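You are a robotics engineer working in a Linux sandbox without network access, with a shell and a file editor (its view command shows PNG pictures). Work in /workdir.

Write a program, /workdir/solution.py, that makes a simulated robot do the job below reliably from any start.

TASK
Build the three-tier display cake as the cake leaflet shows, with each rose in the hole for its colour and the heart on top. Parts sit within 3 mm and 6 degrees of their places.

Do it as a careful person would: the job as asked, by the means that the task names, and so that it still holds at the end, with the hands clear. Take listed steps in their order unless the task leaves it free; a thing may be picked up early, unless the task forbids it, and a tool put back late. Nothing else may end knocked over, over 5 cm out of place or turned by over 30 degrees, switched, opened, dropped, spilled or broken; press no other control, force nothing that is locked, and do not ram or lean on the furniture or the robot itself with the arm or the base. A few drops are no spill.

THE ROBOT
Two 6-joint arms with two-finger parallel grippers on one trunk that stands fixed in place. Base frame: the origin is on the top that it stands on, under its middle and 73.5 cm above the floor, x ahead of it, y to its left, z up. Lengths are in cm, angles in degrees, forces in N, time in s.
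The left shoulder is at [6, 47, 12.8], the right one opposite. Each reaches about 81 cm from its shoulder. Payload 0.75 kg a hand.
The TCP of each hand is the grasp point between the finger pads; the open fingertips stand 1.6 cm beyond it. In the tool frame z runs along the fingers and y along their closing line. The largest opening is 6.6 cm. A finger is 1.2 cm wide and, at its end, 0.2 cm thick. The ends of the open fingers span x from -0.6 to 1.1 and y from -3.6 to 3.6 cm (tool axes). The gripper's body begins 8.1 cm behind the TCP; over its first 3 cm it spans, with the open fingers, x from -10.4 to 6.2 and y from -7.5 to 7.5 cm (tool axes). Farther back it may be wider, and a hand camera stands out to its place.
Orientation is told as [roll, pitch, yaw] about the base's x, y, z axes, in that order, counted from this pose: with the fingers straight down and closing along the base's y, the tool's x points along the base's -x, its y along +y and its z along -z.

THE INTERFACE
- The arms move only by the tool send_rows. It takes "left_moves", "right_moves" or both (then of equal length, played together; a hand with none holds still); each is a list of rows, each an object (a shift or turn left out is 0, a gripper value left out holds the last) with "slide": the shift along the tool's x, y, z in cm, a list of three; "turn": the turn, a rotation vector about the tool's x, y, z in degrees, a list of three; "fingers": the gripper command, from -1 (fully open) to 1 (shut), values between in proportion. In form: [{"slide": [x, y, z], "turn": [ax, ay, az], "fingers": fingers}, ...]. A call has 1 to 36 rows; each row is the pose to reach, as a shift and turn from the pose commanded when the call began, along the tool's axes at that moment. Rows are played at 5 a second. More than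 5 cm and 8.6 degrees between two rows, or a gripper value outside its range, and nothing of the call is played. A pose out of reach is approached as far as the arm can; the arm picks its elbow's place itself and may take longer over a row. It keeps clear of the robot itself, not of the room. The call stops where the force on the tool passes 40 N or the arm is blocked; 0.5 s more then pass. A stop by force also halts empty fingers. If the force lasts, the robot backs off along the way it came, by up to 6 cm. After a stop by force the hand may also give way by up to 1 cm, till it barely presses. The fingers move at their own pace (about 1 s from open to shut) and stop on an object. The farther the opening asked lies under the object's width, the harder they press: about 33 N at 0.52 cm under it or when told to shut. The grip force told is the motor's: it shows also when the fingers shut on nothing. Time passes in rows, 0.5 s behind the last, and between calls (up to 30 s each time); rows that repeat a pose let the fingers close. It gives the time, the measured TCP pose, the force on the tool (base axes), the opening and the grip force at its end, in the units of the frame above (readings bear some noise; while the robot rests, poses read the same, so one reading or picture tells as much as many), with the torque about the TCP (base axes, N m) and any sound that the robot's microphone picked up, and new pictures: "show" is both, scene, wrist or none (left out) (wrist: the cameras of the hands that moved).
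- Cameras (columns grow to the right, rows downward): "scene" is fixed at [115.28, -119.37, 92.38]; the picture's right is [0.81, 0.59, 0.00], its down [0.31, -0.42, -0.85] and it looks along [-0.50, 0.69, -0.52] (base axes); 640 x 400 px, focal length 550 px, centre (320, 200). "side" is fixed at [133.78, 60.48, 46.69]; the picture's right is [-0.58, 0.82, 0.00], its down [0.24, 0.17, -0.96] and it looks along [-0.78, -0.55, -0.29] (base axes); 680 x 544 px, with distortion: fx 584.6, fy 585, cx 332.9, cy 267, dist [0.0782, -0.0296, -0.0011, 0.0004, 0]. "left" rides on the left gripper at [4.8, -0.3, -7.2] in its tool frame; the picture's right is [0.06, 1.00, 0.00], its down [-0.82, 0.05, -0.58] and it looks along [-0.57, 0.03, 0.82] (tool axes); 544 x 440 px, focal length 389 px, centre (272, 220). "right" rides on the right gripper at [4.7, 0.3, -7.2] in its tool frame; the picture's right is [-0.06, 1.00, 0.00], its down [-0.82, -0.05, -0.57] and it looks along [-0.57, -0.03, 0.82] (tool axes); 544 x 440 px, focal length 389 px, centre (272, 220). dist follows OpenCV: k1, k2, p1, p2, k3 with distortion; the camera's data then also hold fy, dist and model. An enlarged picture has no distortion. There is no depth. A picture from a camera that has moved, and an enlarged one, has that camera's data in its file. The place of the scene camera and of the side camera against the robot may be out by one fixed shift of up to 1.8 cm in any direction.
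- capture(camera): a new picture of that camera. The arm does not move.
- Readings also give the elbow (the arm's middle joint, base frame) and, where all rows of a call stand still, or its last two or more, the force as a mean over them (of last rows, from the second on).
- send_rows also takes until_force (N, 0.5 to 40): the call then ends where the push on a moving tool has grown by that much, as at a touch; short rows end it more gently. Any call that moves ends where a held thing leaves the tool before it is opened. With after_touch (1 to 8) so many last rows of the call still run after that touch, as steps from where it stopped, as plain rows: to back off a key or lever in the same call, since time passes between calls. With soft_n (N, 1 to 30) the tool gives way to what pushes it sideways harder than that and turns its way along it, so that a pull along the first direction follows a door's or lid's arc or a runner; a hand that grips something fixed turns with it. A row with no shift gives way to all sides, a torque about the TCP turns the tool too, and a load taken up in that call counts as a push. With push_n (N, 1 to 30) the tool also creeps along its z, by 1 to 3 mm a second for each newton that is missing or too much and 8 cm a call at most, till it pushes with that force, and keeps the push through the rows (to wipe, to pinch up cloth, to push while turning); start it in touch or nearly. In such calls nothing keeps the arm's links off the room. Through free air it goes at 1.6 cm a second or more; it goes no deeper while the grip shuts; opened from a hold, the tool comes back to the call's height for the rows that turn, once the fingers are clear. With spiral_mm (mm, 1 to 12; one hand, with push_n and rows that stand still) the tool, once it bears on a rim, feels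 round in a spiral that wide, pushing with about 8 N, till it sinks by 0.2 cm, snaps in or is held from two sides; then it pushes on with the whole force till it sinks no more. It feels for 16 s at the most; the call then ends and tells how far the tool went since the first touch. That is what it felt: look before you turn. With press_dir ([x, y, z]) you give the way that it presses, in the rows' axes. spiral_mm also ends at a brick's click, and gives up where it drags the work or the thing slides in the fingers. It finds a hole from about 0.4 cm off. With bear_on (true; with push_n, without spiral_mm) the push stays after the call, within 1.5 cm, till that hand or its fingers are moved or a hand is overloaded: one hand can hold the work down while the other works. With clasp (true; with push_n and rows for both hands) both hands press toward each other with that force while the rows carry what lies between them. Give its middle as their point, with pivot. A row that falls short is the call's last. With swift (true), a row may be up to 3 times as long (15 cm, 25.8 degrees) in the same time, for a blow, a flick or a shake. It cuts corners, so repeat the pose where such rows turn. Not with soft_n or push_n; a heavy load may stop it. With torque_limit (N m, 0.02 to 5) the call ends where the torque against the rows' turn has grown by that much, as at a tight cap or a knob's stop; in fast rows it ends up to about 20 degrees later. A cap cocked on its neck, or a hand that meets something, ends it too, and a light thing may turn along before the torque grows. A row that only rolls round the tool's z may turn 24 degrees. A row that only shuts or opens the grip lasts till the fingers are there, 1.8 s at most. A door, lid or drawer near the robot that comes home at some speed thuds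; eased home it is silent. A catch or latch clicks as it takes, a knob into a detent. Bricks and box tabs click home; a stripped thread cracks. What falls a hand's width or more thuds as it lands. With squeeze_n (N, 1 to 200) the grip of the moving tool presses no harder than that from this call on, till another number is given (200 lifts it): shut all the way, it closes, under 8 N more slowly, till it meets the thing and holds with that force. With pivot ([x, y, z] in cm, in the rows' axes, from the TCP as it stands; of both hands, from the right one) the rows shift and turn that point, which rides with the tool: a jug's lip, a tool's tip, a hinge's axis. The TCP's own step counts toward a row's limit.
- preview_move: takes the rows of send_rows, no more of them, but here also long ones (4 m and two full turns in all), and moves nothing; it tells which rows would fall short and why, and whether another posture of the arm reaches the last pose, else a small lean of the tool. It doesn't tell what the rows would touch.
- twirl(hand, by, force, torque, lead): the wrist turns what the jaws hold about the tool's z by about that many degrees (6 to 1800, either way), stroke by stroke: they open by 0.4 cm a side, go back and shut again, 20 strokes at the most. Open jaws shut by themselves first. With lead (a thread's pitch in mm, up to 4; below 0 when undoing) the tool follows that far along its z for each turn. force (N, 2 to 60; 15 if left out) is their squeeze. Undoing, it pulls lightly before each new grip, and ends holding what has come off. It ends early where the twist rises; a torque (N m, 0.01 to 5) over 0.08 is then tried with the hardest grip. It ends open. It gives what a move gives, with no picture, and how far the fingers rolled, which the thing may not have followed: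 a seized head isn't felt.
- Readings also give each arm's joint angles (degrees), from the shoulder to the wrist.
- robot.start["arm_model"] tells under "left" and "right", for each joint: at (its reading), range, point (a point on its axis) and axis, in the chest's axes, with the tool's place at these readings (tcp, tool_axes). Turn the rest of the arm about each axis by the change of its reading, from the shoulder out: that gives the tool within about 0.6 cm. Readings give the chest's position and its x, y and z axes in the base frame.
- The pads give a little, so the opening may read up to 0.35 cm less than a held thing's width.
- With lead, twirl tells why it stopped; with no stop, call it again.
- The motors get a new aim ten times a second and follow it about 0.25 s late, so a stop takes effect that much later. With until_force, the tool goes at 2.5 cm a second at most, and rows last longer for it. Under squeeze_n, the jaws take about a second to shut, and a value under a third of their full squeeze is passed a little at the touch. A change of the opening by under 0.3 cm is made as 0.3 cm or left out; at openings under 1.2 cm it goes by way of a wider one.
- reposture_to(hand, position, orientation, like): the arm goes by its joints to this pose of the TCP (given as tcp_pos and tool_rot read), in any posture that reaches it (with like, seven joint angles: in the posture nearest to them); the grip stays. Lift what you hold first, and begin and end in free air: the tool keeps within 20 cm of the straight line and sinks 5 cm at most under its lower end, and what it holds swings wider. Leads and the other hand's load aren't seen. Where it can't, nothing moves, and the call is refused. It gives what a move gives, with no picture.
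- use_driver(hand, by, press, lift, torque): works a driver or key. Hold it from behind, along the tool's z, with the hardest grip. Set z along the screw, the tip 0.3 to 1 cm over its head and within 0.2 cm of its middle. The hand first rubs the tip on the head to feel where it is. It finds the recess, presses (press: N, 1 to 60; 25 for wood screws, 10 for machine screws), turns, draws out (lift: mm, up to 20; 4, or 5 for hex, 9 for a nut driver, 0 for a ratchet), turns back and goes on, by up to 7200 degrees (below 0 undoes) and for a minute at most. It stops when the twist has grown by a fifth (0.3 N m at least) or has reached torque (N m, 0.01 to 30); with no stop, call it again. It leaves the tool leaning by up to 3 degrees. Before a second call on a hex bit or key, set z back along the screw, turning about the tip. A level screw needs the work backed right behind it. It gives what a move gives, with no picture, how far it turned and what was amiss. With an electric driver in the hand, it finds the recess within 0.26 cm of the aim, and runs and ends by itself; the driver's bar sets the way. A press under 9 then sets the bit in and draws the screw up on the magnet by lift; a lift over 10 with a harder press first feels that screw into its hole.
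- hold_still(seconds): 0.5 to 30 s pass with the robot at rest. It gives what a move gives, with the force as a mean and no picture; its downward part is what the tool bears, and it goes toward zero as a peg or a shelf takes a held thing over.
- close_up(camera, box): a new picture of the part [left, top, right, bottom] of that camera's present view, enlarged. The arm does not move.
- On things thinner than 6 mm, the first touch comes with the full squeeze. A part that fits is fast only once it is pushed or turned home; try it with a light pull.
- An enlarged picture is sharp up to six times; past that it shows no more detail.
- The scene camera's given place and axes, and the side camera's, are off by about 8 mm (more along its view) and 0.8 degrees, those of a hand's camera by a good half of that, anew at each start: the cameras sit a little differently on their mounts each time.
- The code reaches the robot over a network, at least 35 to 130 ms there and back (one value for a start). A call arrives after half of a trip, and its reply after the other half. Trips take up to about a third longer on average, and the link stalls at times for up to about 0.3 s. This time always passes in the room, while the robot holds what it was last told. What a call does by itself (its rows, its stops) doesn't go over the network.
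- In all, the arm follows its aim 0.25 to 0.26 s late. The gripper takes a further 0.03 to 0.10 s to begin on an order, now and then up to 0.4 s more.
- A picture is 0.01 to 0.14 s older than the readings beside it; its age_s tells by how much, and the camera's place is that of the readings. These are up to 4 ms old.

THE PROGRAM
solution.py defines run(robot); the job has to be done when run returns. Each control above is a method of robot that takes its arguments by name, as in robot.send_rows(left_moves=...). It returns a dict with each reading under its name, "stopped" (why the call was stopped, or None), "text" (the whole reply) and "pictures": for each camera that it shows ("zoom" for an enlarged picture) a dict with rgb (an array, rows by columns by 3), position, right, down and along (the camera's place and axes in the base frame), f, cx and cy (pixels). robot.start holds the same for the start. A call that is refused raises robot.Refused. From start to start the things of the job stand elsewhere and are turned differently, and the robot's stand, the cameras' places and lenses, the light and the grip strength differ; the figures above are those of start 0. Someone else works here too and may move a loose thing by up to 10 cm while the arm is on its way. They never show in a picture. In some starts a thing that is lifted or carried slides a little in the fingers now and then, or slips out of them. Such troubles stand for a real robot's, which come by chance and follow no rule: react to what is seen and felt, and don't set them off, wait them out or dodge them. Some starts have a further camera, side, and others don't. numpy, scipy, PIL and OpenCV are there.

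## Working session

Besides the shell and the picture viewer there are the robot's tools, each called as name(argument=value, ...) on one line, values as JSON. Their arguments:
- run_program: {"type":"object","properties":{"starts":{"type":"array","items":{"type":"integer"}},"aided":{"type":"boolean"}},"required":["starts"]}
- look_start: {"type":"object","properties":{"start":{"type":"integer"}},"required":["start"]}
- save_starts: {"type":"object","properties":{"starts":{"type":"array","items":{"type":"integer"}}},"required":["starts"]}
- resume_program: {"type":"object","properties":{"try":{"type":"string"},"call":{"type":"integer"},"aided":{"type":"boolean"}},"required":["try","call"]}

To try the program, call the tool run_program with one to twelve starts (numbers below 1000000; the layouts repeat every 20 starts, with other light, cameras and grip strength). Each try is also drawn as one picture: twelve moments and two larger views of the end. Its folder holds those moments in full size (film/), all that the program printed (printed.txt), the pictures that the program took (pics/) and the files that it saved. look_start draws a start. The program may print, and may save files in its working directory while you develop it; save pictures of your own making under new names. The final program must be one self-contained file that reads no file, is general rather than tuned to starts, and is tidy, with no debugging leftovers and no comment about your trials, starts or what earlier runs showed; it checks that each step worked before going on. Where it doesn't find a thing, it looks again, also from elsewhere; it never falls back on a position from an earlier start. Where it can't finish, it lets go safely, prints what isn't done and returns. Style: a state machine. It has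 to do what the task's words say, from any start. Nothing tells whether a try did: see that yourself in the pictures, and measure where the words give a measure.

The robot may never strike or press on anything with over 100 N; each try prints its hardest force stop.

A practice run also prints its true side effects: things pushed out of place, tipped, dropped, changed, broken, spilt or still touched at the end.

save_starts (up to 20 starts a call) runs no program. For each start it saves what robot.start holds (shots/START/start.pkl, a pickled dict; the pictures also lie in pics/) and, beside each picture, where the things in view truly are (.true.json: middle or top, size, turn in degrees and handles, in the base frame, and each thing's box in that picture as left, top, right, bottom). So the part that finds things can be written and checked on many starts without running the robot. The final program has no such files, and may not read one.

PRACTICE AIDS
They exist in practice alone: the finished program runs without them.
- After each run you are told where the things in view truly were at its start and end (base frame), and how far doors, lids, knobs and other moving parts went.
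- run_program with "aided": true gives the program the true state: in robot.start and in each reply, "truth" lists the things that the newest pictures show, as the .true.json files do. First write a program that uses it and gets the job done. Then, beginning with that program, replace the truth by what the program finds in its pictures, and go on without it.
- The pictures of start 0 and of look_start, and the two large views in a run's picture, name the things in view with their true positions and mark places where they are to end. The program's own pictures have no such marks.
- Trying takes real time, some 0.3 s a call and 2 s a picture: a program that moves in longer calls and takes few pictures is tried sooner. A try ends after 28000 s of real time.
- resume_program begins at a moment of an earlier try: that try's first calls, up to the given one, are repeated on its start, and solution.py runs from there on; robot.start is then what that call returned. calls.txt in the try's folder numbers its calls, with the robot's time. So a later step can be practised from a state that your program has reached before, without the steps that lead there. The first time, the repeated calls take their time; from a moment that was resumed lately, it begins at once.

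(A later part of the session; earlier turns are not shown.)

```bash
cd /workdir && cat src/80_build.py
```

```text
# ---------------------------------------------------------------------------------------------- the state machine

SIDES = {"left": 1, "right": -1}
SQUEEZE = {"pillar": 12, "heart": 10, "middle": 30, "top": 25, **dict.fromkeys(ROSES, 6)}
SURVEY_POINTS = [(40, 34, 2), (56, 36, 2), (60, 20, 2), (62, 4, 2), (46, 20, 2), (36, 16, 2)]  # on the left; mirrored on the right
ROUGH_AIM, FINE_AIM = spread(0.25, 3), spread([0.06, 0.06, 0.15], [1.5, 1.5, 3])
GRASP_AIM, TIER_AIM = spread([0.1, 0.1, 0.12], 2), spread([0.08, 0.08, 0.15], [0.7, 0.7, 1])


class Builder:
    """Builds the cake.  Each state is a method that does one thing, checks it, and returns the next state."""

    def __init__(self, robot):
        self.robot = robot
        self.arms = [Arm(robot, side) for side in SIDES]
        self.scene = Scene(robot, self.arms)
        self.transfer = self.arm = self.part = self.place = self.target = None
        self.watchers, self.foreseen, self.skipped, self.visits = [], set(), set(), collections.Counter()

    def run(self, state):
        while state:
            self.visits[state.__name__] += 1
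            try:
                state = state()
            except (Interrupted, self.robot.Refused) as trouble:
                print(f"In state {state.__name__}: {trouble}")
                state = None if state == self.finish else self.recover if self.visits["recover"] < 32 else self.finish

    # ------------------------------------------------------------------------------------------ what the states share

    def other(self, arm):
        return self.arms[1 - self.arms.index(arm)]

    def obstacles(self, without=None):
        return [body for body in self.scene.bodies + self.scene.strayed if without not in body.chain()] + [Table]

    def planner(self):
        return Planner(self.arms, self.scene.board, self.obstacles())

    def go(self, arm, q, extra=()):
        """Moves an arm by a free way, the slower the less room there is."""
        for margin, pace in ((2.5, 0.6 if arm.held else 1), (1.4, 0.5), (0.6, 0.3)):
            router = Router(arm, q, self.obstacles() + self.other(arm).bodies() + list(extra), margin)
            if way := router.plain_way() or router.winding_way():
                return arm.follow(way, pace)
        raise Interrupted(f"the {arm.side} arm finds no free way")

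    def park(self, arm, extra=()):
        side = SIDES[arm.side]
        q = arm.joints_for(pose([34, 54 * side, 28], tool_rot(10 * side, 0)))
        if np.abs(q - arm.q).max() > 5:
            self.go(arm, q, extra)

    def aim_camera(self, arm, point, away, elevations, subject=None, extra=()):
        """Brings a hand's camera to where it sees a point, from another side than the scene camera; tells whether it did."""
        other, point = self.other(arm).bodies(), np.asarray(point, float)
        bodies, screens = self.obstacles() + other + list(extra), self.obstacles(subject) + other
        for q in viewpoints(arm, point, away, elevations, self.scene.camera.eye, bodies, screens)[:8]:
            if way := Router(arm, q, bodies, 2.5).plain_way():
                arm.opening_asked = FULL_OPENING
                arm.follow(way)
                return True
        return False

    def cake(self):
        """The tiers that are in the cake, by their kinds."""
        return {tier.kind: tier for tier in self.scene.of_kind(*TIER_TOP) if tier.kind == "bottom" or tier.seat}

    def open_places(self, step):
        tier, filled = self.cake().get(step[0]), {body.seat for body in self.scene.bodies}
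        return [place for kind in step[1] if tier for place in places_on(tier, kind) if place not in filled]

    def steps_left(self):
        """The leaflet's steps from the first one that isn't done."""
        for index, step in enumerate(LEAFLET_STEPS):
            if step[0] not in self.cake() or set(self.open_places(step)) - self.skipped:
                return LEAFLET_STEPS[index:]
        return []

    def take_stock(self):
        """Notes which parts sit in their places now."""
        for part in self.scene.of_kind(*SUNK):
            if part.seat and not part.seat.holds(part):
                part.leave_seat()
        for step in LEAFLET_STEPS:
            for place in self.open_places(step):
                for part in self.scene.bodies:
                    if not part.bearer and place.holds(part):
                        part.seat = place
                        part.ride_on(place.bearer)
                        break

    def goal(self, rise):
        """The tool's pose at which the held part is so far above its target.  At the end of the reach the part leans a little."""
        at, across = raised(self.target.at, rise * UP), unit(np.cross(self.target.middle - self.arm.shoulder, UP))
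        leans = [0] if self.arm.is_laden() else np.arange(0, 5.1, 0.5)
        tools = np.array([nudged(at, np.r_[0, 0, 0, lean * across]) for lean in leans]) @ inverse(self.part.offset)
        return tools[np.minimum(self.arm.joints_for(tools)[:, 2], JOINT_LOW[2] + 6).argmax()]

    def examine(self, part):
        """Looks at a part from where the hand is, and tries whether another pose fits it better."""
        views = self.scene.look(self.watchers, part.middle, 4 + part.radius)
        if part in self.scene.bodies and part.kind in SMALL_PARTS and not self.place.holds(part):
            self.scene.refit(part, views)

    def look_at_work(self, in_touch=False):
        """Looks at the held part and its place; tells whether both are still there."""
        self.scene.look(self.watchers, self.part.at[:3, 3], 4 + self.part.radius, in_touch)
        return self.arm.held is not None and self.place.bearer in self.scene.bodies

    # ------------------------------------------------------------------------------------------ the states

    def prepare(self):
        """Takes the arms aside, measures where their cameras sit, and finds the board."""
        for arm in self.arms:
            side = SIDES[arm.side]
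            arm.take_known_aim(arm.joints_for(pose([38, 42 * side, 30], tool_rot(-10 * side, 0))))
            views = []
            for opening in (0.8, 2.4, 4.2):
                arm.set_fingers(opening)
                views.append((View(arm.picture()), [Body(kind, at) for kind, at in arm.fingers()]))
            arm.mount = fit_mount(arm.mount, views[::-1])
            self.park(arm)
        return self.survey if any(self.scene.find_board() for _ in range(2)) else self.finish

    def survey(self):
        """Looks for missing things: where they were lost or glimpsed, or else over the whole table."""
        scene, clutter = self.scene, [Body("clutter", pose())]
        near, scene.lost_at = scene.lost_at[:3], []
        views = [view for point in near or WHOLE_TABLE for view in scene.look([], point, 17)]
        scene.search(views, ("bottom", "middle"))
        for arm in self.arms:
            side = SIDES[arm.side]
            points = [p for p in near for _ in range(2) if p[1] * side > -8] if near else np.multiply(SURVEY_POINTS, [1, side, 1])
            if len(points) and not arm.held and scene.missing():
                self.park(self.other(arm), clutter)
                for point in points:
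                    if self.aim_camera(arm, point, 27, (45, 85), extra=clutter):
                        views += [view for view in scene.look([arm]) if view.fit > 0.25]
        hints = scene.search(views, KIT)
        scene.lost_at += [] if near else hints
        print("Not found:", ", ".join(NAMES[kind] for kind in scene.missing()) or "nothing")
        return self.choose

    def choose(self):
        """Decides what to do next."""
        scene, holding = self.scene, self.arm and self.arm.held
        self.take_stock()
        if self.visits["approach"] > 70 or self.visits["recover"] > 25:
            return self.lower if holding else self.finish
        if "bottom" in scene.missing() and self.may_retry("bottom tier", 4):
            return self.survey
        if holding:
            return self.carry
        if scene.lost_at:
            return self.survey
        if "bottom" in scene.missing():
            return self.finish
        if not (steps := self.steps_left()):
            return self.verify
        places = [place for place in self.open_places(steps[0]) if place not in self.skipped]
        parts = [part for part in scene.of_kind(*{place.kind for place in places}) if not part.seat]
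        for body in scene.bodies:
            body.level()
        planner, transfer = self.planner(), None
        if len(steps) not in self.foreseen:
            transfer = planner.foresee(steps, self.cake())
            self.foreseen |= set() if transfer and self.may_retry("fetch", 12) else {len(steps)}
        transfer = transfer or planner.choose(parts, places)
        if transfer:
            self.transfer, self.arm, self.part, self.place = transfer, transfer.arm, transfer.part, transfer.place
            print(f"The {self.arm.side} arm takes a {NAMES[self.part.kind]} to {'the cake' if self.place.final else 'a better spot'}.")
            return self.approach
        if self.may_retry(len(steps), 4):
            for part in parts * (self.visits[len(steps)] % 2):
                scene.lose(part)
            return self.survey
        if places[0].kind not in ROSES:
            return self.finish
        self.skipped |= set(places)
        return self.choose

    def may_retry(self, what, times):
        self.visits[what] += 1
        return self.visits[what] <= times

    def approach(self):
        """Brings the open hand before the part and checks that the part is still there."""
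        arm, part, self.watchers, self.target = self.arm, self.part, [self.arm], None
        self.park(self.other(arm))
        expected = part.at @ self.transfer.tool
        arm.opening_asked = widest_opening(expected, self.transfer.width, self.obstacles(part))
        self.go(arm, arm.nearest_joints(raised(expected, STAND_OFF * way_out(arm, expected, self.obstacles()))))
        self.examine(part)
        moved = gap(expected, part.at @ self.transfer.tool, part.middle)
        if part not in self.scene.bodies or length(moved[:3]) > 0.7 or length(moved[3:]) > 12:
            return self.choose
        return self.choose if self.transfer.safety < 0.7 and self.may_retry(("second thought", part), 1) else self.take

    def take(self):
        """Puts the fingers about the part, shuts them, and checks the opening."""
        arm, part = self.arm, self.part
        for _ in range(3):
            self.transfer = self.planner().amended(self.transfer, arm.hand.at)
            if self.transfer.safety <= 0:
                part.failures[arm.side] += 1
                return self.withdraw
            tool, width = self.transfer.tool, self.transfer.width
            goal = part.at @ tool
            arm.opening_asked = widest_opening(goal, width, self.obstacles(part))
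            arm.settle(raised(goal, 2 * way_out(arm, goal, self.obstacles())), PAD, ROUGH_AIM)
            self.scene.look([arm], part.middle)
            if part not in self.scene.bodies:
                return self.withdraw
            moved = gap(goal, part.at @ tool, apply(goal, PAD))
            if length(moved[:3]) < 0.3 and length(moved[3:]) < 4:
                break
        arm.follow([arm.nearest_joints(raised(goal, moved[:3]))], 0.3)
        arm.settle(raised(goal, moved[:3]), PAD, GRASP_AIM, 4)
        arm.set_fingers(0, squeeze_n=SQUEEZE[part.kind])
        part.ride_on(arm.hand)
        part.offset = nudged(inverse(tool), gap(inverse(tool), part.offset, PAD) * [1, 0, 1, 0, 1, 0], PAD)  # the pads set it square
        arm.held = part
        if -0.9 < arm.opening - width < 0.5 + 0.5 * (width < 1):
            return self.lift
        print(f"The fingers stopped at {arm.opening:.2f} cm, not at about {width} cm.")
        part.failures[arm.side] += 1
        return self.release

    def lift(self):
        """Lifts the part, and sees how it lies in the fingers."""
        arm, part = self.arm, self.part
        goal = raised(arm.hand.at, 4 * UP)
        arm.slide(4 * UP, 0.25, in_touch=True)
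        arm.settle(goal, PAD, spread(0.6, 5), 3)
        self.scene.look([arm], part.middle)
        part.failures[arm.side] += not arm.held
        return self.choose

    def carry(self):
        """Brings the held part over a place that the arm can put it in as it holds it."""
        arm, part, steps = self.arm, self.part, self.steps_left()
        places = [place for place in self.open_places(steps[0]) if place.kind == part.kind] if steps else []
        places = [self.place] * (self.place in places or not self.place.final) + places
        rests = resting_places(part, self.scene.board, self.obstacles(part))
        if not self.may_retry(("carry", self.visits["approach"]), 4 if self.place.final else 2):
            places = []
        self.target = self.planner().set_down(arm, itertools.chain(places, rests))
        if self.target is None or not self.may_retry(("rest", self.visits["approach"]), 10):
            return self.lower
        part.failures[arm.side] += self.place.final and not self.target.bearer.final
        if self.target.bearer.key != self.place.key or self.watchers == [arm]:
            self.watchers = [arm]
            self.park(self.other(arm))
        self.place = self.target.bearer
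        self.go(arm, arm.nearest_joints(self.goal(self.place.sunk + 1.8)))
        return self.watch

    def watch(self):
        """Looks at the part over its place.  Where that is hard to see, or has gone wrong, the other hand looks too."""
        arm, part, place = self.arm, self.part, self.place
        if self.watchers == [arm] and place.sunk and (part.kind in SYMMETRY or part.failures[place.key] > 1):
            away, elevations = (19, (-5, 15)) if arm.is_laden() else (17, (10, 50))
            if self.aim_camera(self.other(arm), place.middle + place.sunk * UP, away, elevations, part):
                self.watchers.append(self.other(arm))
        return self.align if self.look_at_work() else self.choose

    def align(self):
        """Brings the part's lower end just over its hole, till pictures show it to be there."""
        arm, rise = self.arm, self.place.sunk - self.target.offset[2, 3] + 0.35
        tolerance = TIER_AIM if arm.is_laden() else FINE_AIM if self.place.sunk else ROUGH_AIM
        for attempt in range(5):
            if length(gap(arm.hand.at, self.goal(rise))[:2]) > 1.5 or not arm.reaches(self.goal(rise)):
                break
            arm.settle(self.goal(rise), self.part.offset[:3, 3], tolerance)
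            if not self.look_at_work():
                return self.choose
            if arm.fine_step(self.goal(rise), self.part.offset[:3, 3], tolerance)[1] < max(1.8, 1.8 * attempt - 2):
                return self.insert if arm.reaches(self.goal(rise)) else self.carry
        return self.carry

    def insert(self):
        """Lowers the part into its place, and checks that it goes in."""
        arm, part, place = self.arm, self.part, self.place
        for rise in sorted({max(place.sunk - 0.8 - self.target.offset[2, 3], 0), 0}, reverse=True):
            arm.press(self.goal(rise), part.offset[:3, 3], TIER_AIM if arm.is_laden() else FINE_AIM, 2 if rise else 3)
            if not self.look_at_work(in_touch=True):
                return self.choose
            off = gap(raised(self.target.at, rise * UP), part.at)
            if place.sunk and (off[2] > 0.45 or length(off[:2]) > 0.3):
                print(f"The {NAMES[part.kind]} doesn't go in.")
                part.failures[place.key] += 1
                arm.slide((place.sunk + 0.5) * UP, 0.25, in_touch=True)
                return self.carry
        return self.release

    def lower(self):
        """Lowers a part for which there is no place, till it touches what is under it."""
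        arm, part = self.arm, self.part
        drops = np.arange(0, 40, 0.2)
        tools = np.array([raised(arm.hand.at, -drop * UP) for drop in drops])
        gaps = arm.gaps(arm.nearest_joints(tools), self.obstacles(), 1)
        arm.slide(-drops[np.argmax(gaps < 0.2)] * UP, 0.25, in_touch=True)
        part.failures[arm.side] += 1
        self.target = None
        return self.release

    def release(self):
        """Opens the fingers as far as there is room."""
        arm, part = self.arm, self.part
        part.ride_on(None)
        arm.held = None
        if self.target and self.place.sunk:
            part.at = raised(part.at, (self.place.middle - part.at[:3, 3]) * UP)
        arm.set_fingers(widest_opening(arm.hand.at, max(arm.opening, self.transfer.width), self.obstacles(part)))
        return self.withdraw

    def withdraw(self):
        """Takes the open hand away, and sees where the part has come to rest."""
        arm, part, scene = self.arm, self.part, self.scene
        arm.slide(STAND_OFF * way_out(arm, arm.hand.at, self.obstacles()), 0.25, in_touch=True)
        if part in scene.bodies:
            part.doubt = spread(0.2, 5)
            self.examine(part)
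            self.take_stock()
            if self.target and self.place.final:
                print(f"The {NAMES[part.kind]} {'sits' if part.seat else 'does not sit'} in its place.")
                part.failures[arm.side] += not part.seat
        return self.choose

    def recover(self):
        """After a move that ended early: gets the arms free, and sees what is still in the hand."""
        if not all(arm.aim_known for arm in self.arms):
            reply = self.robot.hold_still(seconds=0.5)
            for arm in self.arms:
                arm.guess_aim(reply)
        for arm in self.arms:
            if arm.held and arm.is_shut():
                self.scene.lose(arm.held)
            if not arm.held:
                arm.opening_asked = min(arm.opening + 0.8 * (arm.opening_asked == 0), FULL_OPENING)
            if arm.gaps(arm.q[None], self.obstacles(), 4)[0] < 2.5 and not arm.is_twisted:
                arm.extra_sag = np.zeros(6)
                arm.slide(5 * (UP if arm.held else way_out(arm, arm.hand.at, self.obstacles())), 0.4, in_touch=True)
            if not arm.aim_known:
                inward = (6 * UP - 12 * heading(arm.q[0])) * arm.is_twisted
                arm.take_known_aim(arm.nearest_joints(raised(arm.hand.at, inward), 20) - arm.sag(arm.q))
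        if self.arm:
            self.part.failures[self.arm.side] += 1
            self.scene.look([self.arm], self.part.middle, 12)
        return self.choose

    def verify(self):
        """Looks at the finished cake from both sides."""
        bottom = self.cake()["bottom"]
        for arm in self.arms:
            self.park(self.other(arm))
            if self.aim_camera(arm, bottom.middle + 9 * UP, 28, (10, 45), bottom):
                self.scene.look([arm], bottom.middle + 12 * UP, 16)
        self.take_stock()
        return self.choose if self.steps_left() and self.may_retry("repair", 3) else self.finish

    def finish(self):
        """Tells what isn't done, and takes the hands away."""
        left = collections.Counter(KIT) - collections.Counter(body.kind for body in self.scene.bodies if body.seat or body.kind == "bottom")
        print("Not in place: " + ", ".join(f"{count} x {NAMES[kind]}" for kind, count in left.items()) if left else "The cake is built.")
        for arm in self.arms:
            self.park(arm)


def run(robot):
    builder = Builder(robot)
    builder.run(builder.prepare)
```

run_program(starts=[348,349,350,351,352,353,354,355])

```text
start 348: the program ran to its end; ended at 1008 s after 725 calls; force stops 0; side effects: none; picture: runs/030_start348/film.png
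truly, at the start (base frame, cm): bottom tier middle [47.4, -5.1, 4.1], turned 32.0 degrees; pillar middle [60.1, -40.1, 4.5], turned 121.0 degrees; pillar middle [63.2, -22.3, 4.5], turned -167.0 degrees; pillar middle [40.4, -22.8, 4.0], turned -73.0 degrees; pillar middle [31.6, -24.1, 4.5], turned 18.0 degrees; pillar middle [53.1, -22.8, 4.5], turned 117.0 degrees; red rose middle [49.7, -41.1, 1.8], turned 10.0 degrees; red rose middle [42.9, -40.2, 3.0], turned -164.0 degrees; middle tier middle [38.5, 17.5, 4.9], turned 90.0 degrees; red rose middle [45.1, 27.8, 3.0], turned 145.0 degrees; pink rose middle [57.5, -25.5, 3.0], turned 164.0 degrees; pink rose middle [30.1, -28.7, 1.8], turned 164.0 degrees; pillar middle [36.3, -39.6, 4.5], turned -63.0 degrees; pink rose middle [53.4, 34.0, 3.0], turned 109.0 degrees; yellow rose middle [60.3, -31.8, 3.0], turned -96.0 degrees; yellow rose middle [64.8, -13.3, 1.8], turned -86.0 degrees
truly, at the end (base frame, cm): bottom tier middle [47.4, -5.1, 4.1], turned 32.0 degrees; pillar middle [52.0, -4.9, 8.5], turned 171.0 degrees; pillar middle [46.0, -2.6, 17.6], turned -139.0 degrees; pillar middle [45.0, -1.2, 8.5], turned -69.0 degrees; pillar middle [50.4, -4.9, 17.6], turned 24.0 degrees; pillar middle [45.3, -9.2, 8.5], turned 136.0 degrees; red rose middle [55.1, -4.8, 7.2], turned -134.0 degrees; red rose middle [43.9, -11.8, 7.2], turned -149.0 degrees; middle tier middle [47.5, -5.1, 14.7], turned 32.0 degrees; red rose middle [43.4, 1.3, 7.2], turned 153.0 degrees; pink rose middle [39.8, -5.4, 7.2], turned -149.0 degrees; pink rose middle [51.5, -11.6, 7.2], turned -103.0 degrees; pillar middle [46.2, -7.6, 17.6], turned 26.0 degrees; pink rose middle [51.0, 1.7, 7.2], turned 125.0 degrees; yellow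 rose middle [43.1, -5.2, 16.3], turned -133.0 degrees; yellow rose middle [49.8, -8.7, 16.3], turned -67.0 degrees
Not found: nothing
The right arm takes a pillar to the cake.
The pillar sits in its place.
The right arm takes a pillar to the cake.
The pillar sits in its place.
The right arm takes a pillar to the cake.
The pillar sits in its place.
The right arm takes a pink rose to the cake.
The pink rose sits in its place.
The right arm takes a red rose to the cake.
The red rose sits in its place.
The left arm takes a pink rose to the cake.
The pink rose sits in its place.
The left arm takes a red rose to the cake.
The red rose sits in its place.
The right arm takes a pink rose to the cake.
The pink rose sits in its place.
The right arm takes a red rose to the cake.
The red rose sits in its place.
The left arm takes a middle tier to the cake.
The middle tier sits in its place.
The right arm takes a pillar to the cake.
The pillar sits in its place.
The right arm takes a pillar to the cake.
The pillar sits in its place.
The right arm takes a pillar to the cake.
The pillar sits in its place.
The left arm takes a yellow rose to the cake.
The yellow rose sits in its place.
The right arm takes a yellow rose to the cake.
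The yellow rose sits in its place.
The right arm takes a yellow rose to the cake.
The yellow rose sits in its place.
The left arm takes a top tier to the cake.
The top tier sits in its place.
The left arm takes a heart to the cake.
The heart sits in its place.
The cake is built.

start 349: the program ran to its end; ended at 2346 s after 1348 calls; force stops 0; side effects: none; picture: runs/030_start349/film.png
truly, at the start (base frame, cm): bottom tier middle [42.5, 2.5, 4.1], turned 90.0 degrees; pillar middle [32.2, -22.9, 4.5], turned -6.0 degrees; pillar middle [40.4, -19.7, 4.0], turned -101.0 degrees; pillar middle [32.7, -16.2, 4.5], turned -172.0 degrees; pillar middle [42.0, -35.3, 4.5], turned -88.0 degrees; pillar middle [31.9, -10.8, 4.5], turned -136.0 degrees; red rose middle [63.0, -11.1, 3.0], turned 20.0 degrees; red rose middle [59.8, -35.3, 3.0], turned 8.0 degrees; middle tier middle [40.7, 23.4, 4.9], turned 47.0 degrees; red rose middle [57.1, 19.6, 3.0], turned -136.0 degrees; pink rose middle [33.9, -35.1, 3.0], turned -137.0 degrees; pink rose middle [47.6, -35.4, 3.0], turned -130.0 degrees; pillar middle [51.1, -22.4, 4.5], turned -4.0 degrees; pink rose middle [61.3, 7.3, 3.0], turned 16.0 degrees; yellow rose middle [56.9, 10.3, 3.0], turned -95.0 degrees; yellow rose middle [62.2, -25.3, 3.0], turned 140.0 degrees
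truly, at the end (base frame, cm): bottom tier middle [42.5, 2.5, 4.1], turned 90.0 degrees; pillar middle [44.8, -1.4, 8.5], turned -21.0 degrees; pillar middle [45.8, 5.2, 17.5], turned -66.0 degrees; pillar middle [38.0, 2.5, 8.5], turned -174.0 degrees; pillar middle [44.3, 0.3, 17.5], turned 22.0 degrees; pillar middle [40.9, 4.1, 17.5], turned 144.0 degrees; red rose middle [34.9, 2.5, 7.2], turned 71.0 degrees; red rose middle [57.4, -26.9, 2.9], turned 24.0 degrees; middle tier middle [43.7, 3.2, 14.6], turned -47.0 degrees; red rose middle [46.4, 9.1, 7.2], turned 127.0 degrees; pink rose middle [50.1, 2.5, 7.2], turned -3.0 degrees; pink rose middle [38.7, -4.1, 7.2], turned -94.0 degrees; pillar middle [44.8, 6.5, 8.5], turned 19.0 degrees; pink rose middle [38.7, 9.1, 7.2], turned -7.0 degrees; yellow rose middle [42.8, 7.5, 16.2], turned -125.0 degrees; yellow rose middle [40.4, 0.3, 16.3], turned 161.0 degrees
lar, pillar
The yellow rose has to be found anew.
The yellow rose has to be found anew.
Not found: middle tier, pillar
The yellow rose has to be found anew.
The yellow rose has to be found anew.
Not found: middle tier
The pillar has to be found anew.
The yellow rose has to be found anew.
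The pillar has to be found anew.
Not found: middle tier, pillar
The pillar has to be found anew.
The yellow rose has to be found anew.
The pillar has to be found anew.
The yellow rose has to be found anew.
Not found: middle tier, pillar
The yellow rose has to be found anew.
The yellow rose has to be found anew.
The yellow rose has to be found anew.
Not found: middle tier, pillar
Not found: middle tier
The pillar has to be found anew.
The yellow rose has to be found anew.
The yellow rose has to be found anew.
Not found: middle tier
The yellow rose has to be found anew.
The pillar has to be found anew.
The pillar has to be found anew.
The pillar has to be found anew.
The yellow rose has to be found anew.
Not found: middle tier, pillar, pillar
The yellow rose has to be found anew.
The yellow rose has to be found anew.
Not found: middle tier, pillar, pillar
The yellow rose has to be found anew.
The yellow rose has to be found anew.
Not found: middle tier, pillar, pillar
The pillar has to be found anew.
The yellow rose has to be found anew.
The yellow rose has to be found anew.
The yellow rose has to be found anew.
Not found: middle tier, pillar, pillar, pillar
The yellow rose has to be found anew.
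The yellow rose has to be found anew.
Not found: middle tier, pillar, pillar, pillar
The yellow rose has to be found anew.
The yellow rose has to be found anew.
The yellow rose has to be found anew.
Not found: middle tier, pillar, pillar, pillar
The yellow rose has to be found anew.
The yellow rose has to be found anew.
The yellow rose has to be found anew.
Not found: middle tier, pillar
The yellow rose has to be found anew.
The yellow rose has to be found anew.
The pillar has to be found anew.
The yellow rose has to be found anew.
Not found: middle tier, pillar, pillar
The pillar has to be found anew.
The yellow rose has to be found anew.
The yellow rose has to be found anew.
Not found: middle tier, pillar
The yellow rose has to be found anew.
The pillar has to be found anew.
The yellow rose has to be found anew.
The yellow rose has to be found anew.
Not found: pillar
Not found: pillar
Not in place: 1 x middle tier, 1 x top tier, 3 x pillar, 1 x red rose, 3 x yellow rose, 1 x heart

start 350: the program ran to its end; ended at 1065 s after 715 calls; force stops 0; side effects: none; picture: runs/030_start350/film.png
truly, at the start (base frame, cm): bottom tier middle [53.4, 0.2, 4.1], turned -17.0 degrees; pillar middle [33.5, -21.7, 1.4], turned -89.0 degrees; pillar middle [30.2, -31.0, 1.0], turned -93.0 degrees; pillar middle [42.8, -41.7, 1.0], turned -179.0 degrees; pillar middle [50.8, -36.1, 3.3], turned 0.0 degrees; pillar middle [51.4, -17.4, 3.3], turned -16.0 degrees; red rose middle [66.7, -23.7, 3.0], turned -101.0 degrees; red rose middle [56.8, -32.5, 2.3], turned 77.0 degrees; middle tier middle [43.5, 22.5, 4.9], turned 90.0 degrees; red rose middle [44.0, 41.1, 1.8], turned 74.0 degrees; pink rose middle [50.2, -21.9, 2.3], turned -61.0 degrees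; pink rose middle [66.6, -28.7, 3.0], turned 172.0 degrees; pillar middle [65.3, -17.2, 4.5], turned -138.0 degrees; pink rose middle [44.8, 36.2, 3.0], turned -70.0 degrees; yellow rose middle [69.8, -9.4, 1.8], turned 148.0 degrees; yellow rose middle [39.8, -11.8, 3.0], turned -98.0 degrees
truly, at the end (base frame, cm): bottom tier middle [53.4, 0.2, 4.1], turned -17.0 degrees; pillar middle [54.4, 2.9, 17.6], turned 164.0 degrees; pillar middle [50.7, -0.5, 17.6], turned 139.0 degrees; pillar middle [49.0, -0.9, 8.5], turned -66.0 degrees; pillar middle [56.6, -3.2, 8.5], turned 16.0 degrees; pillar middle [55.5, -2.0, 17.6], turned 52.0 degrees; red rose middle [46.0, -1.5, 7.2], turned -63.0 degrees; red rose middle [58.6, -5.3, 7.2], turned -32.0 degrees; middle tier middle [53.5, 0.1, 14.7], turned 103.0 degrees; red rose middle [55.7, 7.5, 7.2], turned 76.0 degrees; pink rose middle [51.3, -7.1, 7.2], turned 16.0 degrees; pink rose middle [48.2, 5.8, 7.2], turned 143.0 degrees; pillar middle [54.8, 4.6, 8.5], turned -96.0 degrees; pink rose middle [60.8, 2.0, 7.2], turned 46.0 degrees; yellow rose middle [52.2, -4.0, 16.3], turned 175.0 degrees; yellow rose middle [57.8, 1.1, 16.3], turned 15.0 degrees
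Not found: nothing
The right arm takes a pink rose to a better spot.
The right arm takes a yellow rose to a better spot.
The right arm takes a yellow rose to a better spot.
The right arm takes a pillar to the cake.
The pillar sits in its place.
The right arm takes a pillar to the cake.
The pillar sits in its place.
The right arm takes a pillar to the cake.
The pillar has to be found anew.
Not found: nothing
The right arm takes a pillar to the cake.
The pillar sits in its place.
The left arm takes a heart to a better spot.
The left arm takes a pink rose to the cake.
The pink rose sits in its place.
The right arm takes a pink rose to the cake.
The pink rose sits in its place.
The right arm takes a pink rose to the cake.
The pink rose sits in its place.
The right arm takes a red rose to the cake.
The red rose sits in its place.
The left arm takes a red rose to the cake.
The red rose sits in its place.
The right arm takes a red rose to the cake.
The red rose sits in its place.
The left arm takes a middle tier to the cake.
The middle tier sits in its place.
The right arm takes a pillar to the cake.
The pillar sits in its place.
The right arm takes a pillar to the cake.
The pillar sits in its place.
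The right arm takes a pillar to the cake.
The pillar sits in its place.
The left arm takes a yellow rose to the cake.
The yellow rose sits in its place.
The right arm takes a yellow rose to the cake.
The yellow rose sits in its place.
The left arm takes a yellow rose to the cake.
The yellow rose sits in its place.
The left arm takes a top tier to the cake.
The top tier sits in its place.
The left arm takes a heart to the cake.
The heart sits in its place.
The cake is built.

start 351: the program ran to its end; ended at 1267 s after 878 calls; force stops 0; side effects: none; picture: runs/030_start351/film.png
truly, at the start (base frame, cm): bottom tier middle [42.5, -2.5, 4.1], turned 90.0 degrees; pillar middle [39.1, -15.8, 4.5], turned -112.0 degrees; pillar middle [47.8, -39.8, 4.5], turned -106.0 degrees; pillar middle [62.9, -23.9, 4.5], turned 47.0 degrees; pillar middle [41.0, -39.6, 2.8], turned 177.0 degrees; pillar middle [40.9, -18.4, 2.2], turned -78.0 degrees; red rose middle [58.4, -10.8, 3.0], turned -100.0 degrees; red rose middle [30.3, -36.8, 1.8], turned -19.0 degrees; middle tier middle [37.4, 17.8, 4.9], turned 95.0 degrees; red rose middle [49.9, 11.9, 3.0], turned 13.0 degrees; pink rose middle [46.5, -18.9, 3.0], turned 148.0 degrees; pink rose middle [59.6, -33.6, 3.0], turned 156.0 degrees; pillar middle [61.6, -6.4, 4.5], turned -51.0 degrees; pink rose middle [57.7, 20.7, 3.0], turned 28.0 degrees; yellow rose middle [57.9, -41.2, 1.8], turned 158.0 degrees; yellow rose middle [64.7, -11.0, 1.8], turned 27.0 degrees
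truly, at the end (base frame, cm): bottom tier middle [42.5, -2.5, 4.1], turned 90.0 degrees; pillar middle [44.8, -6.5, 8.5], turned -105.0 degrees; pillar middle [44.8, 1.4, 8.5], turned -82.0 degrees; pillar middle [37.9, -2.5, 8.5], turned 117.0 degrees; pillar middle [44.0, -0.1, 17.6], turned 158.0 degrees; pillar middle [44.0, -5.1, 17.6], turned 118.0 degrees; red rose middle [34.9, -2.5, 7.2], turned -100.0 degrees; red rose middle [46.3, -9.1, 7.2], turned -30.0 degrees; middle tier middle [42.5, -2.6, 14.7], turned -150.0 degrees; red rose middle [46.3, 4.1, 7.2], turned 12.0 degrees; pink rose middle [50.1, -2.6, 7.2], turned 105.0 degrees; pink rose middle [38.7, -9.1, 7.2], turned -163.0 degrees; pillar middle [39.7, -2.5, 17.6], turned -26.0 degrees; pink rose middle [38.7, 4.1, 7.2], turned -48.0 degrees; yellow rose middle [40.3, -6.4, 16.3], turned -145.0 degrees; yellow rose middle [46.9, -2.6, 16.3], turned 46.0 degrees
Not found: nothing
The right arm takes a pillar to the cake.
The pillar sits in its place.
The right arm takes a pillar to the cake.
The pillar sits in its place.
The right arm takes a pillar to the cake.
The pillar sits in its place.
The left arm takes a heart to a better spot.
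In state carry: the left arm: stopped in row 3 (left hand): the held thing left the tool; the commanded pose is now the measured one
The heart has to be found anew.
The pink rose has to be found anew.
Not found: nothing
The left arm takes a heart to a better spot.
The left arm takes a heart to a better spot.
The right arm takes a pink rose to the cake.
The right arm takes a pink rose to the cake.
The pink rose sits in its place.
The left arm takes a red rose to the cake.
The red rose sits in its place.
The right arm takes a red rose to the cake.
The red rose sits in its place.
The right arm takes a red rose to the cake.
The red rose sits in its place.
The left arm takes a pink rose to the cake.
The pink rose sits in its place.
The right arm takes a pink rose to the cake.
The pink rose sits in its place.
The left arm takes a middle tier to the cake.
The middle tier sits in its place.
The left arm takes a heart to a better spot.
The right arm takes a pillar to the cake.
The pillar sits in its place.
The right arm takes a pillar to the cake.
The pillar sits in its place.
The right arm takes a pillar to the cake.
The pillar sits in its place.
The right arm takes a yellow rose to the cake.
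The yellow rose sits in its place.
The left arm takes a yellow rose to the cake.
The yellow rose sits in its place.
The right arm takes a yellow rose to the cake.
The yellow rose sits in its place.
The left arm takes a top tier to the cake.
The top tier sits in its place.
The left arm takes a heart to the cake.
The heart sits in its place.
The cake is built.

start 352: the program ran to its end; ended at 952 s after 695 calls; force stops 0; side effects: none; picture: runs/030_start352/film.png
truly, at the start (base frame, cm): bottom tier middle [42.5, 2.5, 4.1], turned 90.0 degrees; pillar middle [31.2, -31.1, 4.5], turned -29.0 degrees; pillar middle [47.6, -35.0, 4.5], turned -69.0 degrees; pillar middle [61.4, -25.8, 4.5], turned -1.0 degrees; pillar middle [63.6, -18.8, 4.5], turned 15.0 degrees; pillar middle [41.3, -34.0, 4.5], turned 22.0 degrees; red rose middle [62.0, -14.2, 3.0], turned -89.0 degrees; red rose middle [61.2, -33.4, 3.0], turned 165.0 degrees; middle tier middle [41.5, 23.6, 4.9], turned 92.0 degrees; red rose middle [59.7, 11.3, 3.0], turned -120.0 degrees; pink rose middle [32.6, -18.2, 3.0], turned 13.0 degrees; pink rose middle [51.5, -22.5, 2.9], turned -161.0 degrees; pillar middle [41.5, -12.8, 4.5], turned -84.0 degrees; pink rose middle [56.1, 35.4, 3.0], turned 82.0 degrees; yellow rose middle [52.2, -14.2, 3.0], turned 41.0 degrees; yellow rose middle [57.2, -9.4, 3.0], turned 176.0 degrees
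truly, at the end (base frame, cm): bottom tier middle [42.5, 2.5, 4.1], turned 90.0 degrees; pillar middle [44.0, 0.0, 17.6], turned 80.0 degrees; pillar middle [44.8, 6.5, 8.5], turned -58.0 degrees; pillar middle [44.8, -1.4, 8.5], turned 43.0 degrees; pillar middle [44.0, 5.1, 17.6], turned 72.0 degrees; pillar middle [39.7, 2.6, 17.6], turned 84.0 degrees; red rose middle [34.9, 2.5, 7.2], turned -58.0 degrees; red rose middle [46.3, -4.1, 7.2], turned -133.0 degrees; middle tier middle [42.5, 2.6, 14.7], turned 90.0 degrees; red rose middle [46.4, 9.1, 7.2], turned -157.0 degrees; pink rose middle [38.7, -4.1, 7.2], turned -40.0 degrees; pink rose middle [50.1, 2.5, 7.2], turned -112.0 degrees; pillar middle [37.9, 2.5, 8.5], turned -63.0 degrees; pink rose middle [38.8, 9.1, 7.2], turned 73.0 degrees; yellow rose middle [40.3, 6.4, 16.3], turned 97.0 degrees; yellow rose middle [46.9, 2.7, 16.3], turned 154.0 degrees
Not found: nothing
The right arm takes a pink rose to a better spot.
The right arm takes a pillar to the cake.
The pillar sits in its place.
The right arm takes a pillar to the cake.
The pillar sits in its place.
The right arm takes a pillar to the cake.
The pillar sits in its place.
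The right arm takes a pink rose to the cake.
The pink rose sits in its place.
The right arm takes a red rose to the cake.
The red rose sits in its place.
The right arm takes a red rose to the cake.
The red rose sits in its place.
The left arm takes a red rose to the cake.
The red rose sits in its place.
The right arm takes a pink rose to the cake.
The pink rose sits in its place.
The left arm takes a pink rose to the cake.
The pink rose sits in its place.
The left arm takes a middle tier to the cake.
The middle tier sits in its place.
The right arm takes a pillar to the cake.
The pillar sits in its place.
The right arm takes a pillar to the cake.
The pillar sits in its place.
The right arm takes a pillar to the cake.
The pillar sits in its place.
The right arm takes a yellow rose to the cake.
The yellow rose sits in its place.
The right arm takes a yellow rose to the cake.
The yellow rose sits in its place.
The right arm takes a yellow rose to the cake.
The yellow rose sits in its place.
The left arm takes a top tier to the cake.
The top tier sits in its place.
The left arm takes a heart to the cake.
The left arm takes a heart to the cake.
The heart sits in its place.
The cake is built.

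start 353: the program ran to its end; ended at 996 s after 705 calls; force stops 0; side effects: none; picture: runs/030_start353/film.png
truly, at the start (base frame, cm): bottom tier middle [42.5, -2.5, 4.1], turned 90.0 degrees; pillar middle [57.5, -3.6, 4.5], turned 23.0 degrees; pillar middle [46.4, -21.7, 4.5], turned 145.0 degrees; pillar middle [62.1, -23.3, 2.2], turned -90.0 degrees; pillar middle [41.9, -50.6, 1.0], turned -84.0 degrees; pillar middle [60.5, -33.0, 4.5], turned 39.0 degrees; red rose middle [38.8, -23.9, 2.6], turned 161.0 degrees; red rose middle [52.2, -28.7, 3.0], turned -144.0 degrees; middle tier middle [38.5, 18.3, 4.9], turned 80.0 degrees; red rose middle [58.7, 9.3, 3.0], turned 65.0 degrees; pink rose middle [33.0, -25.3, 3.0], turned 148.0 degrees; pink rose middle [61.7, -1.9, 3.0], turned 168.0 degrees; pillar middle [51.5, -19.1, 4.5], turned 28.0 degrees; pink rose middle [63.2, -10.7, 3.0], turned -70.0 degrees; yellow rose middle [41.8, -19.0, 3.0], turned 122.0 degrees; yellow rose middle [57.9, -9.3, 3.0], turned -98.0 degrees
truly, at the end (base frame, cm): bottom tier middle [42.5, -2.5, 4.1], turned 90.0 degrees; pillar middle [44.0, 0.0, 17.6], turned 10.0 degrees; pillar middle [44.8, 1.5, 8.5], turned 159.0 degrees; pillar middle [39.7, -2.5, 17.6], turned 82.0 degrees; pillar middle [44.1, -5.0, 17.6], turned 84.0 degrees; pillar middle [44.9, -6.5, 8.5], turned 99.0 degrees; red rose middle [46.3, 4.1, 7.2], turned -135.0 degrees; red rose middle [46.3, -9.1, 7.2], turned -37.0 degrees; middle tier middle [42.6, -2.5, 14.7], turned -150.0 degrees; red rose middle [35.0, -2.5, 7.2], turned 67.0 degrees; pink rose middle [38.7, -9.0, 7.2], turned 119.0 degrees; pink rose middle [38.7, 4.1, 7.2], turned 125.0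 degrees; pillar middle [38.0, -2.5, 8.5], turned 52.0 degrees; pink rose middle [50.2, -2.5, 7.2], turned -30.0 degrees; yellow rose middle [47.0, -2.5, 16.3], turned 4.0 degrees; yellow rose middle [40.4, -6.2, 16.3], turned -70.0 degrees
Not found: nothing
The left arm takes a heart to a better spot.
The right arm takes a pillar to the cake.
The pillar sits in its place.
The right arm takes a pillar to the cake.
The pillar sits in its place.
The right arm takes a pillar to the cake.
The pillar sits in its place.
The right arm takes a red rose to the cake.
The red rose sits in its place.
The right arm takes a pink rose to the cake.
The pink rose sits in its place.
The left arm takes a pink rose to the cake.
The pink rose sits in its place.
The left arm takes a red rose to the cake.
The red rose sits in its place.
The right arm takes a red rose to the cake.
The red rose sits in its place.
The right arm takes a pink rose to the cake.
The pink rose sits in its place.
The left arm takes a middle tier to the cake.
The middle tier sits in its place.
The right arm takes a pillar to the cake.
The pillar sits in its place.
The right arm takes a pillar to the cake.
The pillar sits in its place.
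The right arm takes a pillar to the cake.
The pillar sits in its place.
The right arm takes a yellow rose to the cake.
The yellow rose sits in its place.
The left arm takes a yellow rose to the cake.
The yellow rose sits in its place.
The right arm takes a yellow rose to the cake.
The yellow rose sits in its place.
The left arm takes a top tier to the cake.
The top tier sits in its place.
The left arm takes a heart to the cake.
The heart sits in its place.
The cake is built.

start 354: the program ran to its end; ended at 1124 s after 826 calls; force stops 0; side effects: none; picture: runs/030_start354/film.png
truly, at the start (base frame, cm): bottom tier middle [47.5, 2.5, 4.1], turned 90.0 degrees; pillar middle [33.5, -23.2, 1.4], turned 109.0 degrees; pillar middle [65.9, -4.8, 4.5], turned 61.0 degrees; pillar middle [54.3, -35.4, 4.5], turned 166.0 degrees; pillar middle [37.6, -16.7, 4.5], turned 73.0 degrees; pillar middle [64.0, -15.8, 4.5], turned 151.0 degrees; red rose middle [38.0, -12.6, 3.0], turned -105.0 degrees; red rose middle [54.9, -14.6, 3.0], turned 80.0 degrees; middle tier middle [43.5, 22.5, 4.9], turned 90.0 degrees; red rose middle [61.2, 32.7, 3.0], turned 120.0 degrees; pink rose middle [49.4, -14.7, 3.0], turned -72.0 degrees; pink rose middle [64.8, -21.2, 3.0], turned 30.0 degrees; pillar middle [45.5, -19.7, 4.1], turned -38.0 degrees; pink rose middle [63.5, 6.6, 3.0], turned 117.0 degrees; yellow rose middle [29.1, -31.2, 1.8], turned 33.0 degrees; yellow rose middle [50.4, -31.3, 2.3], turned -73.0 degrees
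truly, at the end (base frame, cm): bottom tier middle [47.5, 2.5, 4.1], turned 90.0 degrees; pillar middle [49.0, 0.0, 17.6], turned -95.0 degrees; pillar middle [42.9, 2.5, 8.5], turned 70.0 degrees; pillar middle [49.8, -1.5, 8.5], turned -108.0 degrees; pillar middle [49.9, 6.5, 8.5], turned 77.0 degrees; pillar middle [44.7, 2.6, 17.6], turned -167.0 degrees; red rose middle [39.9, 2.4, 7.2], turned -126.0 degrees; red rose middle [51.3, -4.1, 7.2], turned 83.0 degrees; middle tier middle [47.6, 2.5, 14.7], turned -150.0 degrees; red rose middle [51.4, 9.1, 7.2], turned -16.0 degrees; pink rose middle [55.1, 2.5, 7.2], turned -29.0 degrees; pink rose middle [43.7, -4.0, 7.2], turned 54.0 degrees; pillar middle [49.1, 5.0, 17.6], turned 36.0 degrees; pink rose middle [43.7, 9.1, 7.2], turned 114.0 degrees; yellow rose middle [52.0, 2.5, 16.3], turned 114.0 degrees; yellow rose middle [45.4, -1.3, 16.3], turned -113.0 degrees
Not found: nothing
The right arm takes a yellow rose to a better spot.
The yellow rose has to be found anew.
Not found: nothing
The left arm takes a heart to a better spot.
The right arm takes a pillar to the cake.
The pillar sits in its place.
The right arm takes a pillar to the cake.
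The pillar sits in its place.
The right arm takes a pillar to the cake.
The pillar sits in its place.
The right arm takes a pink rose to the cake.
The pink rose sits in its place.
The right arm takes a red rose to the cake.
The red rose sits in its place.
The right arm takes a red rose to the cake.
The red rose sits in its place.
The left arm takes a red rose to the cake.
The red rose sits in its place.
The right arm takes a pink rose to the cake.
The pink rose doesn't go in.
The pink rose sits in its place.
The left arm takes a pink rose to the cake.
The pink rose sits in its place.
The left arm takes a middle tier to the cake.
The middle tier sits in its place.
The right arm takes a pillar to the cake.
The pillar sits in its place.
The right arm takes a pillar to the cake.
The pillar sits in its place.
The right arm takes a pillar to the cake.
The pillar sits in its place.
The right arm takes a yellow rose to the cake.
The yellow rose sits in its place.
The right arm takes a yellow rose to the cake.
The yellow rose sits in its place.
The left arm takes a yellow rose to the cake.
The yellow rose sits in its place.
The left arm takes a top tier to the cake.
The top tier doesn't go in.
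The top tier doesn't go in.
The top tier sits in its place.
The left arm takes a heart to the cake.
The heart sits in its place.
The cake is built.

start 355: the program ran to its end; ended at 958 s after 706 calls; force stops 0; side effects: none; picture: runs/030_start355/film.png
truly, at the start (base frame, cm): bottom tier middle [53.3, -4.6, 4.1], turned -50.0 degrees; pillar middle [33.6, -9.9, 4.5], turned 141.0 degrees; pillar middle [31.6, -29.2, 3.3], turned 171.0 degrees; pillar middle [33.7, -20.3, 4.5], turned 67.0 degrees; pillar middle [30.1, -36.5, 1.4], turned 137.0 degrees; pillar middle [48.5, -37.8, 4.5], turned -71.0 degrees; red rose middle [54.2, -40.4, 1.8], turned -44.0 degrees; red rose middle [62.3, -30.9, 3.0], turned 104.0 degrees; middle tier middle [40.2, 18.0, 4.9], turned 90.0 degrees; red rose middle [64.0, 33.0, 3.0], turned -111.0 degrees; pink rose middle [63.1, -25.9, 3.0], turned 18.0 degrees; pink rose middle [63.0, -38.8, 3.0], turned -80.0 degrees; pillar middle [34.7, -3.5, 4.5], turned 51.0 degrees; pink rose middle [61.6, 28.0, 3.0], turned -130.0 degrees; yellow rose middle [46.8, -32.8, 2.3], turned -92.0 degrees; yellow rose middle [52.8, -34.9, 3.0], turned 14.0 degrees
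truly, at the end (base frame, cm): bottom tier middle [53.3, -4.6, 4.1], turned -50.0 degrees; pillar middle [56.9, -1.7, 8.5], turned 65.0 degrees; pillar middle [50.6, -3.7, 17.6], turned -161.0 degrees; pillar middle [54.1, -9.2, 8.5], turned 179.0 degrees; pillar middle [53.9, -7.6, 17.6], turned -89.0 degrees; pillar middle [49.0, -3.1, 8.5], turned -3.0 degrees; red rose middle [59.2, 0.2, 7.2], turned -114.0 degrees; red rose middle [54.7, -12.1, 7.2], turned 116.0 degrees; middle tier middle [53.4, -4.7, 14.7], turned -50.0 degrees; red rose middle [46.2, -2.1, 7.2], turned -97.0 degrees; pink rose middle [47.5, -9.5, 7.2], turned 49.0 degrees; pink rose middle [60.5, -7.3, 7.2], turned -44.0 degrees; pillar middle [55.6, -2.9, 17.6], turned 8.0 degrees; pink rose middle [52.0, 2.9, 7.2], turned 158.0 degrees; yellow rose middle [50.0, -7.5, 16.3], turned 144.0 degrees; yellow rose middle [57.5, -6.2, 16.3], turned 28.0 degrees
Not found: nothing
The right arm takes a pillar to the cake.
The pillar sits in its place.
The right arm takes a pillar to the cake.
The pillar sits in its place.
The right arm takes a pillar to the cake.
The pillar sits in its place.
The right arm takes a red rose to the cake.
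The red rose sits in its place.
The right arm takes a pink rose to the cake.
The pink rose sits in its place.
The left arm takes a pink rose to the cake.
The pink rose sits in its place.
The left arm takes a red rose to the cake.
The red rose sits in its place.
The right arm takes a red rose to the cake.
The red rose sits in its place.
The right arm takes a pink rose to the cake.
The pink rose sits in its place.
The left arm takes a middle tier to the cake.
The middle tier sits in its place.
The right arm takes a pillar to the cake.
The pillar sits in its place.
The right arm takes a pillar to the cake.
The pillar sits in its place.
The right arm takes a pillar to the cake.
The pillar sits in its place.
The right arm takes a yellow rose to the cake.
The yellow rose sits in its place.
The left arm takes a yellow rose to the cake.
The yellow rose sits in its place.
The right arm takes a yellow rose to the cake.
The yellow rose sits in its place.
The left arm takes a top tier to the cake.
The top tier sits in its place.
The left arm takes a heart to the cake.
The heart sits in its place.
The cake is built.
```

```bash
cd /workdir && head -70 runs/030_start349/printed.txt | cut -c1-150; ls runs/030_start349; ls runs/030_start349/pics | wc -l
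```

```text
Not found: nothing
The right arm takes a pillar to the cake.
The pillar sits in its place.
The right arm takes a pillar to the cake.
The pillar sits in its place.
The right arm takes a pillar to the cake.
The pillar sits in its place.
The right arm takes a pink rose to the cake.
The pink rose sits in its place.
The right arm takes a red rose to the cake.
The red rose has to be found anew.
Not found: nothing
The right arm takes a red rose to the cake.
The red rose sits in its place.
The left arm takes a red rose to the cake.
The red rose sits in its place.
The right arm takes a pink rose to the cake.
The pink rose sits in its place.
The left arm takes a pink rose to the cake.
The pink rose sits in its place.
The right arm takes a red rose to a better spot.
The red rose has to be found anew.
Not found: nothing
Not found: nothing
The red rose has to be found anew.
Not found: nothing
Not found: nothing
The left arm takes a middle tier to the cake.
The middle tier sits in its place.
The right arm takes a pillar to the cake.
The pillar sits in its place.
The right arm takes a pillar to the cake.
The pillar sits in its place.
The right arm takes a pillar to the cake.
The pillar sits in its place.
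The left arm takes a yellow rose to the cake.
The yellow rose sits in its place.
The right arm takes a yellow rose to the cake.
The yellow rose sits in its place.
The left arm takes a yellow rose to the cake.
The yellow rose sits in its place.
The left arm takes a top tier to the cake.
The top tier does not sit in its place.
The middle tier has to be found anew.
Not found: middle tier
Not found: nothing
The middle tier has to be found anew.
The pillar has to be found anew.
The pillar has to be found anew.
The yellow rose has to be found anew.
Not found: middle tier, pillar, pillar
The yellow rose has to be found anew.
The yellow rose has to be found anew.
The yellow rose has to be found anew.
Not found: middle tier, pillar
The pillar has to be found anew.
The pillar has to be found anew.
The yellow rose has to be found anew.
The yellow rose has to be found anew.
The yellow rose has to be found anew.
Not found: middle tier, pillar
The pillar has to be found anew.
The pillar has to be found anew.
The yellow rose has to be found anew.
The yellow rose has to be found anew.
Not found: middle tier, pillar
The pillar has to be found anew.
The yellow rose has to be found anew.
The yellow rose has to be found anew.
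The pillar has to be found anew.
calls.txt
film
film.png
pics
printed.txt
solution.py
1366
```

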